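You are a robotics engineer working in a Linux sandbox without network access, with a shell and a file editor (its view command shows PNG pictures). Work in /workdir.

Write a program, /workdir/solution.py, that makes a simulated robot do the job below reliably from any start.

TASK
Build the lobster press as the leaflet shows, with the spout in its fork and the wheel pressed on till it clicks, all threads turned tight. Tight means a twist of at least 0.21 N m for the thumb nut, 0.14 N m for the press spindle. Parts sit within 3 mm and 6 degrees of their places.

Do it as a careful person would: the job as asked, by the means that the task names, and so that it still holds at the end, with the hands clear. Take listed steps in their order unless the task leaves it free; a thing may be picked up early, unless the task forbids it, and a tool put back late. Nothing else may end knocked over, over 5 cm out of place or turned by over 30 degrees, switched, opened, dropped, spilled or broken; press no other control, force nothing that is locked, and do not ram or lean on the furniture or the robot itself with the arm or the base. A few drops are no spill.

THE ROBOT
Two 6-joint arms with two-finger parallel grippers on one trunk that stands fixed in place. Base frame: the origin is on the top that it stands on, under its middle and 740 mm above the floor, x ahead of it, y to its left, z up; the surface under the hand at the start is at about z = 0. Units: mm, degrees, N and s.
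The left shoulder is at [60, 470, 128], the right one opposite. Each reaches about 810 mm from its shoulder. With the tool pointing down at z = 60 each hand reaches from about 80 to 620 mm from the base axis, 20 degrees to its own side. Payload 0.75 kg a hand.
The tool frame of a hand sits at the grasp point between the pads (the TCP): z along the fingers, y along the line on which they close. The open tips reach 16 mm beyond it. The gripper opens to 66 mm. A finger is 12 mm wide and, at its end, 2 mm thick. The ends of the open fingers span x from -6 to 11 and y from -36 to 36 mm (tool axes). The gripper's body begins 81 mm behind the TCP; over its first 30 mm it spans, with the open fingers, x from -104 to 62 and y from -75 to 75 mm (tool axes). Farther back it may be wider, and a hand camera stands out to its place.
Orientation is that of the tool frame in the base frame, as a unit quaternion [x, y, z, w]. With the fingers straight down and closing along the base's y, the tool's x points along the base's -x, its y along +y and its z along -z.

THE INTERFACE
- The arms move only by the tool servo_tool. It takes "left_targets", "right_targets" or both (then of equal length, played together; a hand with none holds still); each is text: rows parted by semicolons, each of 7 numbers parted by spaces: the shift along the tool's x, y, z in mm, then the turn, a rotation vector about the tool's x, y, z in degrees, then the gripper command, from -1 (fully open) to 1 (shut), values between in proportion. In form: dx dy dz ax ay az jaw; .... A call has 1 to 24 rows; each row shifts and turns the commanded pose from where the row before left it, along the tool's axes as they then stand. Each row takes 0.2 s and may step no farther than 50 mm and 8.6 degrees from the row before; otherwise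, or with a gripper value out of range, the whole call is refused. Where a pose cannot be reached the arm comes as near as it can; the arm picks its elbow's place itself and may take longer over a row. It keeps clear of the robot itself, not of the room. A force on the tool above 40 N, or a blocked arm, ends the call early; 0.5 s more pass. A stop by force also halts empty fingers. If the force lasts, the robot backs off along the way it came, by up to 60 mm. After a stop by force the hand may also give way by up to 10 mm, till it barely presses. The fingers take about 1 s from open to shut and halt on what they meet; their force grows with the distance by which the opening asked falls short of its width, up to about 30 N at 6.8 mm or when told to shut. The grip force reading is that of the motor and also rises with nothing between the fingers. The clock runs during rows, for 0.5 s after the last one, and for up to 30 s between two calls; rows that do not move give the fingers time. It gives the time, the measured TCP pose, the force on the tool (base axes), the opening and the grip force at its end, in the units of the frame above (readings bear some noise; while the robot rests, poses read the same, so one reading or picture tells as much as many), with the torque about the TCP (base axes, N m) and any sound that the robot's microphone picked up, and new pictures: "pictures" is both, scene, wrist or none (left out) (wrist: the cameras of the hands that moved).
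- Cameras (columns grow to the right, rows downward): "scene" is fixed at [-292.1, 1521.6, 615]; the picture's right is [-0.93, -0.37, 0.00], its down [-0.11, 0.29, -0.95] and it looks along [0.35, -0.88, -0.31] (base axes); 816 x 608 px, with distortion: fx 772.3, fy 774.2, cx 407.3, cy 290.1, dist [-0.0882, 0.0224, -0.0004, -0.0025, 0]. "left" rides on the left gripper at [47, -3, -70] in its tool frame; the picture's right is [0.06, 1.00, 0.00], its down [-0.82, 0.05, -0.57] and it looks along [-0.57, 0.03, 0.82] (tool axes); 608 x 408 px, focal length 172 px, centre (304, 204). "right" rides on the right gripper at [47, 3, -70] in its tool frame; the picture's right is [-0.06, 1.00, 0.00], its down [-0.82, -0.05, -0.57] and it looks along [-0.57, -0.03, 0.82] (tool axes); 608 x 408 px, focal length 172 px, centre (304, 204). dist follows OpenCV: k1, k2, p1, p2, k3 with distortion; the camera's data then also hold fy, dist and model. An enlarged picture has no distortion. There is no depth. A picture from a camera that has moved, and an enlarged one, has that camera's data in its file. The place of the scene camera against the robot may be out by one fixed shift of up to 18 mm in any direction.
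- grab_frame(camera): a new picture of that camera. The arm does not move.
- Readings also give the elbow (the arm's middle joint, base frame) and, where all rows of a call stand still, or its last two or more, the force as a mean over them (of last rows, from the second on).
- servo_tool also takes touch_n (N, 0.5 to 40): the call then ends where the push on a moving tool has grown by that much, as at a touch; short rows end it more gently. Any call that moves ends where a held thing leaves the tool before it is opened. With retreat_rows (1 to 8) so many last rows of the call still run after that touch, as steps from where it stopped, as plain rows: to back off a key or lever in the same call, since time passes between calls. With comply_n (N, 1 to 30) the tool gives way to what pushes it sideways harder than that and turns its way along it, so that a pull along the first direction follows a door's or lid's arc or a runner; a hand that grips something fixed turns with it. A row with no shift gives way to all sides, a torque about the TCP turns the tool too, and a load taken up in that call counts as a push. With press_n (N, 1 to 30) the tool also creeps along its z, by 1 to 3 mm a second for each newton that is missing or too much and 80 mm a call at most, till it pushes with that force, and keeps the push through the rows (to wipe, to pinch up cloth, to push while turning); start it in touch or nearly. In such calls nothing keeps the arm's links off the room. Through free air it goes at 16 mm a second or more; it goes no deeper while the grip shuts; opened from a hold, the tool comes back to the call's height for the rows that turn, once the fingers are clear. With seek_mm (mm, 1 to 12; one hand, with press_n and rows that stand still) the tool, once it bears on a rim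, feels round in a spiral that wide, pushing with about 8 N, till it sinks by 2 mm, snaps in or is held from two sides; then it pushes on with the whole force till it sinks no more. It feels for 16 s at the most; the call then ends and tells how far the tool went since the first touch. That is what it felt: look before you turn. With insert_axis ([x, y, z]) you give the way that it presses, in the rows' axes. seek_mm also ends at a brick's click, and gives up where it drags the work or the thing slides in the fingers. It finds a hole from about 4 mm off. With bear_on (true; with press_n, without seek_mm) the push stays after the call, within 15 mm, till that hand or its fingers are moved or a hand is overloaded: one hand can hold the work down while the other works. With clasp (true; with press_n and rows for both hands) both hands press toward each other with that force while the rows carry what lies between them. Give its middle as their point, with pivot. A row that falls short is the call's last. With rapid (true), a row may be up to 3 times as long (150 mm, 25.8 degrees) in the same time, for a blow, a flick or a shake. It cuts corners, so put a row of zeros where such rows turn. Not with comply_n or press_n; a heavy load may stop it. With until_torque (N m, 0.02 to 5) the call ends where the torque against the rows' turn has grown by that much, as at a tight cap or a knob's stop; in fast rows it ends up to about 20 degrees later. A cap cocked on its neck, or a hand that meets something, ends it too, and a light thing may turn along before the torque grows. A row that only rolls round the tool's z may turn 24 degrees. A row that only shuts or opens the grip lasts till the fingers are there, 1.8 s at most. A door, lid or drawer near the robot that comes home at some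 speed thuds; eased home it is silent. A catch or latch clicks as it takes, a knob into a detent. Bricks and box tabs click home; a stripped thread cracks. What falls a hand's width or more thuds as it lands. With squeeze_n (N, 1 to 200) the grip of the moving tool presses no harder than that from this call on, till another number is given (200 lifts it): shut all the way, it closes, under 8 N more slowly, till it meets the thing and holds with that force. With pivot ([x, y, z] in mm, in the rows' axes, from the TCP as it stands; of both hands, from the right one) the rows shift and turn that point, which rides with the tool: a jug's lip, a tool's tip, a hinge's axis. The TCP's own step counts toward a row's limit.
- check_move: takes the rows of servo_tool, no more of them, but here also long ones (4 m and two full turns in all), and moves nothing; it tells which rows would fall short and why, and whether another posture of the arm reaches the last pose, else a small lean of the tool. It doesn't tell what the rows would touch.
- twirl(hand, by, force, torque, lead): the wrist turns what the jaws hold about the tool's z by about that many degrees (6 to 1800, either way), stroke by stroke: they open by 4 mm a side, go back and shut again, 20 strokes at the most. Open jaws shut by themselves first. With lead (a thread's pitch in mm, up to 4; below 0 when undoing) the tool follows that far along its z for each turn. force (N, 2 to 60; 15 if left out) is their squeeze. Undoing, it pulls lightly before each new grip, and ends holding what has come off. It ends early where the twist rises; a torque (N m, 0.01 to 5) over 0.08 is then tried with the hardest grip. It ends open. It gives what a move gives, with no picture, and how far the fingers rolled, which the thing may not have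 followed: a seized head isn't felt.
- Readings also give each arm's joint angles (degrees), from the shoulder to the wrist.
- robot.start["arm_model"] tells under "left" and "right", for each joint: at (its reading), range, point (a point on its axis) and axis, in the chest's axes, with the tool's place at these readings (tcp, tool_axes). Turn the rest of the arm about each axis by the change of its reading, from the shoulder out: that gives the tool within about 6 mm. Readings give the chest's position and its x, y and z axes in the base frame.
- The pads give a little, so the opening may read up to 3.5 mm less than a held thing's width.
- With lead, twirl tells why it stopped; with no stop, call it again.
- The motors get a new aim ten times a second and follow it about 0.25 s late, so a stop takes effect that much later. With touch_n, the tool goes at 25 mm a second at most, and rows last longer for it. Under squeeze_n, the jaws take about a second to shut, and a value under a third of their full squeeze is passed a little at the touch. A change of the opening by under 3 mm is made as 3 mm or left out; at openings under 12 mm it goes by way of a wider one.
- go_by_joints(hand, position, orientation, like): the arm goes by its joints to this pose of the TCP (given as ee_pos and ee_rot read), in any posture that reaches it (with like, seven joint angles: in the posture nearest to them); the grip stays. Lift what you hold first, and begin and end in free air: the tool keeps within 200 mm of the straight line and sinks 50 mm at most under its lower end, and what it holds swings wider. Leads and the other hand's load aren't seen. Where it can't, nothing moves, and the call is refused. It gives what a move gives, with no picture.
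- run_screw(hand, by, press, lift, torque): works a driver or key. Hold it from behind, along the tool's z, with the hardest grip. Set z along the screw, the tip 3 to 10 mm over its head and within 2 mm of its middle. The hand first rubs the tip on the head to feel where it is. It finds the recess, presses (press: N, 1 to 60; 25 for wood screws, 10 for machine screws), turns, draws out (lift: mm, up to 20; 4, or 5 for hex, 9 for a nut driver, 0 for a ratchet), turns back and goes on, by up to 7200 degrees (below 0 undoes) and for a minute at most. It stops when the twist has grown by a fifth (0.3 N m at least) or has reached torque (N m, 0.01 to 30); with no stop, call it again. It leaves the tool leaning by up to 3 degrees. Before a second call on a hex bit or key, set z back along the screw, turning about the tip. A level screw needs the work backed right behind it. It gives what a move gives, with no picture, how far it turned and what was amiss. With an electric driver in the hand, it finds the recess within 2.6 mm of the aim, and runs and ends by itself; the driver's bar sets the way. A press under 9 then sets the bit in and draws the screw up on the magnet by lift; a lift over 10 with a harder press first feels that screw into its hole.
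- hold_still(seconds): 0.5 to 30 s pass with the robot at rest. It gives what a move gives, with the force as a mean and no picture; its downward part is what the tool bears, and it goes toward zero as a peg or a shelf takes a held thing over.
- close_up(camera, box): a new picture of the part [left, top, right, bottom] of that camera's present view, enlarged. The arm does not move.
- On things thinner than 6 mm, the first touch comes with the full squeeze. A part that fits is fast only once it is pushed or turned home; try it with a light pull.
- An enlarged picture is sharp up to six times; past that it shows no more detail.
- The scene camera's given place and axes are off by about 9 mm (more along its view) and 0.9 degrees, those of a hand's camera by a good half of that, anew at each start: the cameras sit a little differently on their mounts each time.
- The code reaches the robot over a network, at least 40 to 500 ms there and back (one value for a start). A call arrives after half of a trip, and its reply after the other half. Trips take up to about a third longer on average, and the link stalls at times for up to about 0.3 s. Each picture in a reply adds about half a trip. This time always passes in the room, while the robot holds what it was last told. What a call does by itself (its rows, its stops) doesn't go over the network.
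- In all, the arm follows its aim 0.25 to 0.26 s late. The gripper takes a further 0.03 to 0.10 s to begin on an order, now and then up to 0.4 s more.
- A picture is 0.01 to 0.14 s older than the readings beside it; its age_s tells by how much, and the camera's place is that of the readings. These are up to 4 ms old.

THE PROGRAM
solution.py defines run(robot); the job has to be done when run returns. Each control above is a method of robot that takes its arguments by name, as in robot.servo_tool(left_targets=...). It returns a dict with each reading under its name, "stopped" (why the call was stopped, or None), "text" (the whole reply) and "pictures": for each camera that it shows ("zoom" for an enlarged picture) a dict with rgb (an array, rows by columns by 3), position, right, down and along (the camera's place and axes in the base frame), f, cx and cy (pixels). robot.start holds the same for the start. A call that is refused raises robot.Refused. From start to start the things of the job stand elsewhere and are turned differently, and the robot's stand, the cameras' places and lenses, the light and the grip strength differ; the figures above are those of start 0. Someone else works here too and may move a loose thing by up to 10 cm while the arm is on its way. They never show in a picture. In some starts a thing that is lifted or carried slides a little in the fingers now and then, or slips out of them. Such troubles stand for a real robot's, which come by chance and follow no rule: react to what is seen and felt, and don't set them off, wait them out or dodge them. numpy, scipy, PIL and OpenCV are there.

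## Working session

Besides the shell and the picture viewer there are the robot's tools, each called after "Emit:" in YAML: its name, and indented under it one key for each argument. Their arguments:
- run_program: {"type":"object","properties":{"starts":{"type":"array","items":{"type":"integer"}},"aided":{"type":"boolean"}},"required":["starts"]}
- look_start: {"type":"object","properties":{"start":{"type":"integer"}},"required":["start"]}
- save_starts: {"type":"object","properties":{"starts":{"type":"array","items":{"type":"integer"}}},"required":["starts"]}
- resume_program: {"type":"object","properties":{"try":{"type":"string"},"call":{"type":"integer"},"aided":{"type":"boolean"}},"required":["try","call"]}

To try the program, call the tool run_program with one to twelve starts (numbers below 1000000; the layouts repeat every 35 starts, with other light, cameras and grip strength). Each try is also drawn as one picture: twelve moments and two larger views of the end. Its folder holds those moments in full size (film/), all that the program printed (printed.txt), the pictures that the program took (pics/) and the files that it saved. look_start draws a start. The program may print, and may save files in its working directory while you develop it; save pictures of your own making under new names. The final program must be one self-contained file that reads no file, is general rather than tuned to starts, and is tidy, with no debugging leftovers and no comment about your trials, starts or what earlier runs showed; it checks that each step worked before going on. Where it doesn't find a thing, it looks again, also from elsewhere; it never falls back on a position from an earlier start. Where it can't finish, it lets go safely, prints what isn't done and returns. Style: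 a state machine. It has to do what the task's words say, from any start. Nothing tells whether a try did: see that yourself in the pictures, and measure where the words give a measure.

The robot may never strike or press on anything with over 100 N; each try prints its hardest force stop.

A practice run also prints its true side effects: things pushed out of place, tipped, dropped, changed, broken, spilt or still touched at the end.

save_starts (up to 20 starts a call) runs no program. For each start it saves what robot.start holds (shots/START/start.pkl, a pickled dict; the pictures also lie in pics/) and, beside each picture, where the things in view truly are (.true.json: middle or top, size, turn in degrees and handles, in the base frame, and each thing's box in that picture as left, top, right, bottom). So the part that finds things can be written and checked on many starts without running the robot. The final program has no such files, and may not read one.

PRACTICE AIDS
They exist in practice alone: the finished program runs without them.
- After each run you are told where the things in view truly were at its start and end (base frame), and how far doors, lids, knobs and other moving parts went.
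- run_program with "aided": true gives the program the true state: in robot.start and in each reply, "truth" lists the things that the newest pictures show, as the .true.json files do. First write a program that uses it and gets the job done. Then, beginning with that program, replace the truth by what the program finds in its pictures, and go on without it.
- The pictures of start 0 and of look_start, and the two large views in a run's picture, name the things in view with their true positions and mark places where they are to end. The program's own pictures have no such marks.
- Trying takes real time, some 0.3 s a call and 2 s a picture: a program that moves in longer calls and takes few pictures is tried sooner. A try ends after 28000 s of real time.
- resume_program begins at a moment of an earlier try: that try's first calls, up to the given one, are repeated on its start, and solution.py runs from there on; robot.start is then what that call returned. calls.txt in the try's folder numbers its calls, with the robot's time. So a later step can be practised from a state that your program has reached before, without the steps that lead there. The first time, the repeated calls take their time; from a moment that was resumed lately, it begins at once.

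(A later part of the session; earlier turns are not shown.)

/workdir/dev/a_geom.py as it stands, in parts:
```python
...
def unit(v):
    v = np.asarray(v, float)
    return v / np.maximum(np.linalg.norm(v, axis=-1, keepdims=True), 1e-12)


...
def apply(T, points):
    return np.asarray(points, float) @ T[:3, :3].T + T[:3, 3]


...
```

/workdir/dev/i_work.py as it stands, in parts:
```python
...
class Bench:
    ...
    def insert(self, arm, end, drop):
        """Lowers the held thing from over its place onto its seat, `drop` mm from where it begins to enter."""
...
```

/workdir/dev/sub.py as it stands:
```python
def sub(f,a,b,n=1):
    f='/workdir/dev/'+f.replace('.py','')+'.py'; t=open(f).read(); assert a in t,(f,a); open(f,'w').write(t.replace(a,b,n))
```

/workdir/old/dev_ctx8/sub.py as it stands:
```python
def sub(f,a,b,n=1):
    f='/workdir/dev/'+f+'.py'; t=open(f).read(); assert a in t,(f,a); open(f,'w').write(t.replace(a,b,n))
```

View /workdir/v/a.png

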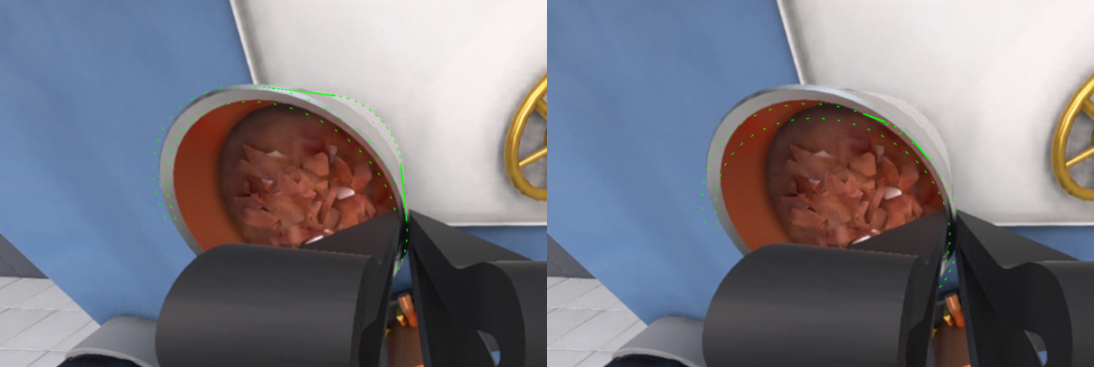

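```bash
cd /workdir; python3 - <<'E'
import sys; sys.path.insert(0,'/workdir/dev')
from sub import sub
sub('a_geom','''        normal = np.c_[nr * c, nr * s, nz]
        points, tangents, outward = self.ring
''','''        limb, normal = np.c_[r * c, r * s, z], np.c_[nr * c, nr * s, nz]
        spacing = np.linalg.norm(np.cross(np.c_[-nz * c, -nz * s, nr], unit(limb - e)), axis=1)
        kept = (np.abs(cosine) < 1) & (np.arange(len(r)) // 2 * 0.618 % 1 < 1.1 * spacing)
        points, tangents, outward = self.ring
''')
sub('a_geom','''        sight = np.vstack([unit(np.cross(points - e, tangents)), normal])
        outward = np.vstack([outward, normal * np.where(np.abs(cosine) < 1, 1, -1)[:, None]])
        R = self.frame[:3, :3]
        return apply(self.frame, np.vstack([points, np.c_[r * c, r * s, z]])), sight @ R.T, outward @ R.T''','''        sight = np.vstack([unit(np.cross(points - e, tangents)), normal[kept]])
        outward, R = np.vstack([outward, normal[kept]]), self.frame[:3, :3]
        return apply(self.frame, np.vstack([points, limb[kept]])), sight @ R.T, outward @ R.T''')
sub('a_geom','''        """Edge points as seen from the eye: place, normal of the plane of sight, outward normal."""''','''        """Edge points as seen from the eye, fewer where foreshortened: place, normal of the plane of sight, and
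        outward normal."""''')
E
(time python3 dev/t_hand2.py 036) 2>&1 | grep -v "^$\|user\|sys" & cat dev/t_find.py | cut -c1-200; wait
```

```text
import sys,time; sys.path.insert(0,'/workdir/dev')
from state import *
def survey_of(run):
    j=load_state(run); log=readlog(run); arms={a.name:a for a in j.room.arms}
    V=[]
    for p in pics(log):
        if p['tag'] in ('survey','pick_out') and p['cam'] in arms:
            v=arms[p['cam']].view(p); v.tag=p['tag']; v.call=p['call']; V.append(v)
    return j,V
def redo(r):
    import g_find
    j,V=survey_of(r); s=int(r.split('start')[1]); room=j.room; room.things=[room.things[0],UNSEEN,j.bench.base]; room.missing=[]; L=j.lookout; out=[]; t0=time.time()
    def overview(arm,yaw):
        vs=[v for v in V if v.tag=='survey' and v.arm is arm]; return vs[:3],vs[3:4]
    L.overview=overview; L.follow_up=lambda th,found,rej:(out.__setitem__(-1,out[-1]+' ?'),L.accept(th,found[0][1].T))
    hi=L.hunt_in
    def hunt_in(views,kind,*a):
        f=hi(views,kind,*a); C=[np.array(t['centre']) for t in truth(s) if NAME.get(t['name']) is kind]; ok=[min(np.linalg.norm(th.middle-c) for c in C)<13 for g,th in f]
        g=max([g for (g,_),o in zip(f,ok) if o],default=0); b=max([g for (g,_),o in zip(f,ok) if not o],default=0)
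        out.append(f"{kind.name[:3]} {g*100:.0f}/{b*100:.0f}"+(' BAD' if b>=g else '')+(str([(th.middle.round(),round(th.tilt)) for (g,th),o in zip(f,ok) if g==b][0]).replace('array','') if b>.31 else
    L.hunt_in=hunt_in
    for th,views in L.survey(0): L.pick_out(th,views)
    print(s,f'{time.time()-t0:.0f}s',len(room.things),' | '.join(out),flush=True)
if __name__=='__main__' and sys.argv[1]=='redo': redo(sys.argv[2])
elif __name__=='__main__':
    ims=[]
    for r in sys.argv[2:]:
        j,V=survey_of(r)
        for v in [v for v in V if v.tag=='survey' and v.arm.name==sys.argv[1]][:3]: ims.append(label(draw(v,screens(j.room.things[1:]),0.85),f'{r} {v.call}'))
    grid(ims,3,'/workdir/v/a.png')
036_start0 26 296yok sh0.66>0.91 t0:5>1 e[4,4,5]>[2,3,-1]
036_start5 26 179col sh0.77>0.76 t2:3>2 e[4,-2,-1]>[4,-2,1] | 503spi sh0.70>0.69 t89:87>87 e[0,0,0]>[0,0,0]
036_start12 22 99bas sh0.70>0.68 t0:0>1 e[-4,-2,3]>[-4,-1,2] | 186col sh0.94>0.92 t1:1>1 e[-2,0,0]>[-2,0,1] | 232yok sh0.44>0.32 t1:8>10 e[-4,1,2]>[14,-8,9]
036_start13 27 95pot sh0.65>0.65 t2:7>0 e[-7,-3,0]>[-6,-1,2] | 113pot sh0.70>0.75 t1:13>1 e[3,-1,12]>[-5,1,2] | 116pot sh0.70>0.77 t12:2>12 e[-2,-4,12]>[-2,1,2] | 185bas sh0.78>0.80 t2:3>2 e[-3,-2,2]>[-2,-2,1]
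036_start14 23 88bas sh0.84>0.79 t1:1>1 e[-1,0,2]>[0,0,2] | 429nut sh0.72>0.74 t4:0>0 e[-1,-1,2]>[-1,-1,2] | 431nut sh0.67>0.69 t4:0>0 e[-2,0,2]>[-1,0,2]
036_start17 28 67pot sh0.68>0.70 t1:1>0 e[-4,5,3]>[-4,5,2] | 99bas sh0.72>0.58 t0:9>4 e[-2,10,5]>[-5,6,3] | 101bas sh0.82>0.71 t9:3>8 e[-11,0,0]>[-8,6,5]
036_start22 14 
036_start26 18 247yok sh0.62>0.91 t7:6>7 e[1,1,-1]>[1,-1,-1]
real	0m44.455s
```

```bash
cd /workdir; ls; wc -l dev/*.py; cat dev/b.sh; cat dev/x1.py
```

```text
dev
old
pics
runs
shots
solution.py
start0
v
   502 dev/a_geom.py
    82 dev/b_kin.py
   216 dev/c_arm.py
     9 dev/calls.py
    18 dev/carries.py
   236 dev/d_parts.py
    21 dev/df.py
    41 dev/dimfit.py
   172 dev/e_room.py
   125 dev/f_calib.py
    43 dev/fake.py
     6 dev/fits.py
   208 dev/g_find.py
   167 dev/h_grip.py
    54 dev/hooks.py
   247 dev/i_work.py
   149 dev/j_screw.py
   246 dev/k_job.py
     8 dev/mk.py
    11 dev/mont.py
    71 dev/rec.py
     6 dev/show.py
    21 dev/state.py
     2 dev/sub.py
    30 dev/t_find.py
    28 dev/t_hand.py
    15 dev/t_hand2.py
    27 dev/t_plan.py
    21 dev/t_spin.py
    15 dev/truthroom.py
    81 dev/util.py
     1 dev/x1.py
  2879 total
#!/bin/bash
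cd /workdir; python3 dev/mk.py $(ls dev/[a-z]_*.py | grep -v '/t_' | sed 's/dev\///; s/\.py//') rec truthroom hooks $@ && python3 -m pyflakes solution.py 2>/dev/null | grep -v "imported but unused\|redefinition"; python3 -c "import ast;ast.parse(open('/workdir/solution.py').read())"
STOP=lambda job,name:job.robot.t>1900 or job.failures>5
```

```bash
cd /workdir
dev/b.sh x1; cat dev/t_find.py; cat dev/fake.py; cat dev/hooks.py; time python3 dev/t_find.py redo 035_start0 2>&1 | tail -20
```

```text
import sys,time; sys.path.insert(0,'/workdir/dev')
from state import *
def survey_of(run):
    j=load_state(run); log=readlog(run); arms={a.name:a for a in j.room.arms}
    V=[]
    for p in pics(log):
        if p['tag'] in ('survey','pick_out') and p['cam'] in arms:
            v=arms[p['cam']].view(p); v.tag=p['tag']; v.call=p['call']; V.append(v)
    return j,V
def redo(r):
    import g_find
    j,V=survey_of(r); s=int(r.split('start')[1]); room=j.room; room.things=[room.things[0],UNSEEN,j.bench.base]; room.missing=[]; L=j.lookout; out=[]; t0=time.time()
    def overview(arm,yaw):
        vs=[v for v in V if v.tag=='survey' and v.arm is arm]; return vs[:3],vs[3:4]
    L.overview=overview; L.follow_up=lambda th,found,rej:(out.__setitem__(-1,out[-1]+' ?'),L.accept(th,found[0][1].T))
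    hi=L.hunt_in
    def hunt_in(views,kind,*a):
        f=hi(views,kind,*a); C=[np.array(t['centre']) for t in truth(s) if NAME.get(t['name']) is kind]; ok=[min(np.linalg.norm(th.middle-c) for c in C)<13 for g,th in f]
        g=max([g for (g,_),o in zip(f,ok) if o],default=0); b=max([g for (g,_),o in zip(f,ok) if not o],default=0)
        out.append(f"{kind.name[:3]} {g*100:.0f}/{b*100:.0f}"+(' BAD' if b>=g else '')+(str([(th.middle.round(),round(th.tilt)) for (g,th),o in zip(f,ok) if g==b][0]).replace('array','') if b>.31 else '')); return f
    L.hunt_in=hunt_in
    for th,views in L.survey(0): L.pick_out(th,views)
    print(s,f'{time.time()-t0:.0f}s',len(room.things),' | '.join(out),flush=True)
if __name__=='__main__' and sys.argv[1]=='redo': redo(sys.argv[2])
elif __name__=='__main__':
    ims=[]
    for r in sys.argv[2:]:
        j,V=survey_of(r)
        for v in [v for v in V if v.tag=='survey' and v.arm.name==sys.argv[1]][:3]: ims.append(label(draw(v,screens(j.room.things[1:]),0.85),f'{r} {v.call}'))
    grid(ims,3,'/workdir/v/a.png')
"""kinematic stand-in robot with perfect eyes, for catching coding errors: python3 dev/fake.py START [fault rate]"""
import sys,os,pickle,numpy as np
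from scipy.spatial.transform import Rotation as Ro
sys.path.insert(0,'/workdir/dev'); import a_geom as g, b_kin as bk
class Fake:
    class Refused(Exception): pass
    def __init__(s,n):
        s.start=pickle.load(open(f'/workdir/shots/{n}/start.pkl','rb')); s.t=0; s.st=dict(s.start); s.w=0
        s.k={h:bk.Linkage(s.start['arm_model'][h],np.array([0,0,128.])) for h in('left','right')}; s.T={h:k.forward(k.first) for h,k in s.k.items()}
        cam=lambda p:g.pose(p['position'],np.column_stack([p['right'],p['down'],p['along']]))
        s.m={h:g.inverse(s.T[h])@cam(s.start['pictures'][h]) for h in s.k}; s.q={h:k.first for h,k in s.k.items()}
    def servo_tool(s,**k):
        for h in s.k:
            if h+'_targets' in k:
                rows=k[h+'_targets'].split(';'); assert len(rows)<=24
                for r in rows:
                    v=np.array(r.split(),float); assert np.linalg.norm(v[:3])<=50 and (np.linalg.norm(v[3:6])<=8.6 or (abs(v[3:5]).max()<1e-9 and abs(v[5])<=24)) and abs(v[6])<=1,v
                    s.T[h]=s.T[h]@g.pose(v[:3],g.turn(np.radians(v[3:6]))); s.t+=.2; a=s.k[h].solve(s.T[h]); P=np.radians([0.14, 0.66, 0.44, 0.18, 0.2, 0.24]); s.q[h]=np.clip(s.q[h],a-P,a+P)
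                T=s.k[h].forward(s.q[h]); j=np.zeros(7); j[s.k[h].JOINTS]=np.degrees(s.q[h]*s.k[h].signs)
                tq=[0,0,0.4*(s.job.screwing is not None and s.job.screwing.left()<0.01)]
                s.st.update({h+'_ee_pos':T[:3,3],h+'_ee_rot':Ro.from_matrix(T[:3,:3]).as_quat(),h+'_joint angles':j,h+'_gripper_width':max(33*(1-v[6]),S.GRIPS[s.job.steps[0].kind].width if s.job.steps else 0),h+'_wrist_torque':tq})
        s.t+=.75; slip=np.random.rand()<RATE and any(a.load for a in s.job.room.arms)
        return dict(s.st,time=s.t,stopped="the held thing left the tool" if slip else None,text="heard: snap" if k.get('press_n',0)>15 else "",pictures={})
    def pic(s,h):
        C=s.k[h].forward(s.q[h])@s.m[h]; return dict(s.start['pictures'][h],position=C[:3,3],right=C[:3,0],down=C[:3,1],along=C[:3,2])
    def grab_frame(s,camera): s.t+=.5; return dict(pictures={camera:s.pic(camera)})
    def close_up(s,camera,box): s.t+=.5; return dict(pictures={"zoom":s.pic(camera)})
if __name__=='__main__':
    n=int(sys.argv[1]); RATE=float(sys.argv[2]) if len(sys.argv)>2 else 0; np.random.seed(n)
    os.makedirs(f'/tmp/fake{n}',exist_ok=True); os.chdir(f'/tmp/fake{n}'); sys.path.insert(0,'/workdir'); import solution as S
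    world=S.true_things(n); fk=Fake(n); B=[t for t in world if t.kind is S.BASE][0]
    S.search=lambda view,model,poses,*a,**k: S.Fit(poses[len(poses)//2],np.ones(200),np.zeros((6,6)),np.zeros(6)); S.grade=lambda *a:.6
    def add(c,v,*a): c.base.T=B.T; v.base=S.inverse(v.camera)@B.T; v.share=.9; c.views.append(v)
    S.Calibration.add=add; S.Calibration.polish=lambda c:None; S.Calibration.find_mount=lambda *a:None; S.overlay=lambda *a:None; S.checkpoint=lambda *a:None; S.explain=lambda *a:None
    def hunt(views,kind,rests,region,others,prior):
        return [(.6,S.Thing(kind,t.T)) for t in world if t.kind is kind and not any(o.kind is kind and S.apart(o.T,t.T)[0]<20 for o in others) and not any(o is t for o in used)]
    used=[]; S.hunt=hunt; ji=S.Job.__init__
    def init(j,r): fk.job=j; ji(j,r)
    S.Job.__init__=init; chk=S.Job.check
    def check(j):
        k=j.thing.kind; r=chk(j); used.append(min((t for t in world if t.kind is k and t not in used),key=lambda t:-min([S.apart(o.T,t.T)[0] for o in j.room.but(*j.bench.built) if o.kind is k] or [0]))); return r
    check.__name__='check'; S.Job.check=check
    S.run(fk); print(open('dev.txt').read() if '-v' in sys.argv else ''.join(l for l in open('dev.txt') if l[:2] in ('!!','EN') or 'Trace' in l or 'Error' in l or 'File' in l))
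def hook(robot):
    def srch(fit,view,model,poses,shifts,step,prior,others=(),keep=3,expected=None):
        LAST['fit']=fit; name=sys._getframe(2).f_code.co_name
        if name!='add':
            overlay(view,model,fit.T,others,f'{robot.n:03d}{name[0]} {name} {fit.share:.2f}/{fit.count}')
            with open('fits.pkl','ab') as f: pickle.dump(dict(n=robot.n,name=name,T=fit.T,camera=view.camera,tool=view.tool,width=view.arm.width,kind=next((k.name for k in GRIPS if k.model is model),'group')),f)
    wrapfn('search',srch)
    wrapfn('grade',lambda g,*a:LAST.update(grade=g))
    wrapfn('hunt',lambda r,views,kind,*a:say(f'  #{robot.n} hunt',kind.name,' | '.join(f'{g:.2f} {t.middle.round()} t{t.tilt:.0f}' for g,t in r[:2]),tr(r[0][1]) if r else ''))
    def tr(th):
        c=[t for t in KNOWN.values() if NAME.get(t['name']) is th.kind]
        if not c: return ''
        t=min(c,key=lambda t:np.linalg.norm(th.middle-t['centre'])); return f"TRUE-est {(np.array(t['centre'])-th.middle).round(1)} tilt {t['tilt']}/{th.tilt:.0f}"+('' if t['n']==robot.n else ' (old)')
    fs=lambda:f"share {LAST['fit'].share:.2f}/{LAST['fit'].count}"
    F=lambda a:np.array(robot.last[a.name+'_contact_force'])
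    trace(Bench,'recheck',lambda r,b,a,th:say(f'  #{robot.n} recheck',fs(),f"grade {LAST['grade']:.2f}",tr(th)))
    f0=Bench.find_in_hand
    def fih(b,a,*x):
        old=a.load.T; r=f0(b,a,*x); h=a.load
        say(f'  #{robot.n} in hand w {a.width:.1f} share {r:.2f}/{LAST["fit"].count} moved',sixs(gap(old,h.T)),tr(h.thing)); return r
    Bench.find_in_hand=fih
    trace(Bench,'register',lambda r,b,v,p,*a:say(f'  #{robot.n} register',fs(),(apply(r,p)-p).round(1)))
    trace(Bench,'lower',lambda r,b,a,goal,*x,**k:say(f'  #{robot.n} lower left {r:.1f}',sixs(gap(goal,a.tool)),'F',F(a),'w',a.width))
    trace(Bench,'shows_seated',lambda r,b,v,th,w:say(f'  #{robot.n} seated',r,fs(),f"grade {LAST['grade']:.2f}",sixs(gap(th.T,LAST['fit'].T)),tr(th)))
    trace(Bench,'follow_press',lambda r,b,a:say(f'  #{robot.n} follow_press',fs(),tr(b.base)))
    trace(Bench,'centre',lambda r,b,a,seat:say(f'  #{robot.n} centred',(apply(a.tool,a.load.T[:3,3])-seat[:3,3]).round(1)))
    trace(Screwing,'nip',lambda r,s,last:say(f'  #{robot.n} nip {r:.2f} turned {s.turned:.0f} left {s.left():.1f}'))
    trace(Screwing,'longest_strokes',lambda r,s:say(f'  #{robot.n} strokes {r[0].name} lean {angle(r[1][:3,2],-UP):.0f} span {r[3]-r[2]} turned {s.turned:.0f}'))
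    def cal(r,c):
        say(f'  #{robot.n} cal views {len(c.views)} shares {min(v.share for v in c.views):.2f} resid {max(apart(v.camera@v.base,c.base.T)[0] for v in c.views):.1f}',tr(c.base),f'yaw {heading(c.base.T[:3,0]):.1f}')
    trace(Calibration,'polish',cal)
    def rt(r,room,th,*a):
        c,p=r.cost,r if r.arm else None; say('  route',f'{c:.1f}',*((p.arm.name,f'open {p.grips.opening}','direct' if p.direct else f'via {p.end[:2,3].round()}',f'lean {angle((th.T@p.grip)[:3,2],-UP):.0f}->{angle((p.end@p.grip)[:3,2],-UP):.0f}') if p else ()))
    wrapfn('route',rt)
    LAST['tr']=tr
def devrun(job,state):
    robot=job.robot; t0=time.process_time()
    while state:
        name=state.__name__; robot.tag=name
        if name in ('choose','carry','tighten','fasten','survey','recover'): job.state=name; checkpoint(robot,job,name)
        say(f'{name.upper()} {job.steps[0].kind.name if job.steps else ""} #{robot.n} t {robot.t:.0f} cpu {time.process_time()-t0:.0f}')
        if STOP(job,name): say('dev stop'); return
        try: state=state()
        except (Trouble,robot.Refused) as e:
            say(f'!! TROUBLE #{robot.n} {name}: {e}'); print(f'{name}: {e}'); state=job.after_trouble(state)
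    say(f'END #{robot.n} t {robot.t:.0f} cpu {time.process_time()-t0:.0f}')
STOP=lambda job,name:False
def run(robot):
    robot=Rec(robot); hook(robot)
    try:
        job=restore(robot)
        if job: devrun(job,getattr(job,job.state))
        else: job=Job(robot); devrun(job,job.calibrate)
    except Exception: say('!! CRASH',traceback.format_exc()); print(traceback.format_exc()[-400:])
0 21s 15 col 74/20 | col 72/20 | yok 67/35(([304., -62.,  22.]), 2) | nut 55/0 | nut 55/0 | spi 44/27 ? | pot 48/9 | whe 60/30 | plu 62/26 | bas 51/18
real	0m21.653s
user	0m22.395s
sys	0m0.189s
```

```bash
cd /workdir; ls -d runs/035_* | sed 's/runs\///' | xargs -P2 -n1 python3 dev/t_find.py redo 2>&1 | cut -c1-260; for s in 1 2 12; do timeout 250 python3 dev/fake.py $s 0 2>&1 | tail -5; done
```

```text
0 24s 15 col 74/20 | col 72/20 | yok 67/35(([304., -62.,  22.]), 2) | nut 55/0 | nut 55/0 | spi 44/27 ? | pot 48/9 | whe 60/30 | plu 62/26 | bas 51/18
1 25s 15 col 72/8 | col 71/8 | yok 69/19 | nut 57/0 | nut 52/0 | spi 62/38(([ 283., -324.,   44.]), 8) | pot 63/13 | whe 63/28 | plu 64/23 | bas 56/17
10 29s 15 col 60/8 | col 58/8 | yok 61/33(([ 225., -203.,   15.]), 2) | nut 60/0 | nut 57/0 | spi 48/37(([534., -58.,  19.]), 93) | pot 54/11 | whe 67/29 | plu 60/19 | bas 52/20
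11 28s 15 col 73/7 | col 72/18 | yok 65/43(([305., -58.,  18.]), 5) | nut 56/0 | nut 56/0 | spi 50/27 | pot 60/14 | whe 62/30 | plu 64/24 | bas 52/22
3 29s 15 col 72/6 | col 72/6 | yok 63/19 | nut 58/0 | nut 55/0 | spi 46/34(([532., -62.,  18.]), 94) | pot 57/13 | whe 60/27 | plu 57/26 | bas 53/14
2 30s 15 col 72/7 | col 70/7 | yok 66/31(([ 381., -255.,   19.]), 5) | nut 55/8 | nut 35/1 ? | spi 54/21 | pot 56/13 | whe 62/30 | plu 62/24 | bas 48/23
5 29s 15 col 66/21 | col 65/21 | yok 69/26 | nut 56/0 | nut 52/0 | spi 53/29 | pot 60/15 | whe 63/31(([296., 273.,  22.]), 7) | plu 65/23 | bas 55/26
4 30s 15 col 76/12 | col 75/12 | yok 65/41(([289., -79.,  22.]), 2) | nut 51/0 | nut 48/0 | spi 46/26 | pot 60/15 | whe 62/30 | plu 67/24 | bas 56/24
7 30s 15 col 66/24 | col 65/24 | yok 60/31(([ 385., -327.,   13.]), 3) | nut 52/0 | nut 49/0 | spi 33/26 ? | pot 63/16 | whe 65/32(([288., 178.,  19.]), 6) | plu 68/23 | bas 57/27
6 32s 15 col 70/33(([ 288., -191.,   72.]), 1) | col 69/33(([ 288., -191.,   72.]), 1) | yok 76/29 | nut 58/0 | nut 43/0 ? | spi 67/25 | pot 56/13 | whe 61/27 | plu 62/24 | bas 56/22
8 29s 15 col 73/14 | col 72/14 | yok 67/20 | nut 60/0 | nut 57/0 | spi 63/30 | pot 53/8 | whe 59/25 | plu 66/21 | bas 46/21
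9 29s 15 col 69/25 | col 69/25 | yok 64/22 | nut 63/0 | nut 47/0 | spi 53/31(([ 465., -236.,   41.]), 6) | pot 54/18 | whe 61/30 | plu 69/27 | bas 50/15
!! TROUBLE #66 carry: the pot does not show in the fingers
!! TROUBLE #86 take: the pot does not show in the fingers
!! TROUBLE #93 carry: the pot does not show in the fingers
!! TROUBLE #99 carry: the pot does not show in the fingers

!! TROUBLE #66 carry: the pot does not show in the fingers
!! TROUBLE #85 take: the pot does not show in the fingers
!! TROUBLE #92 carry: the pot does not show in the fingers
!! TROUBLE #100 carry: the pot does not show in the fingers

!! TROUBLE #62 carry: the pot does not show in the fingers
!! TROUBLE #68 carry: the pot does not show in the fingers
!! TROUBLE #87 take: the pot does not show in the fingers
!! TROUBLE #94 carry: the pot does not show in the fingers
```

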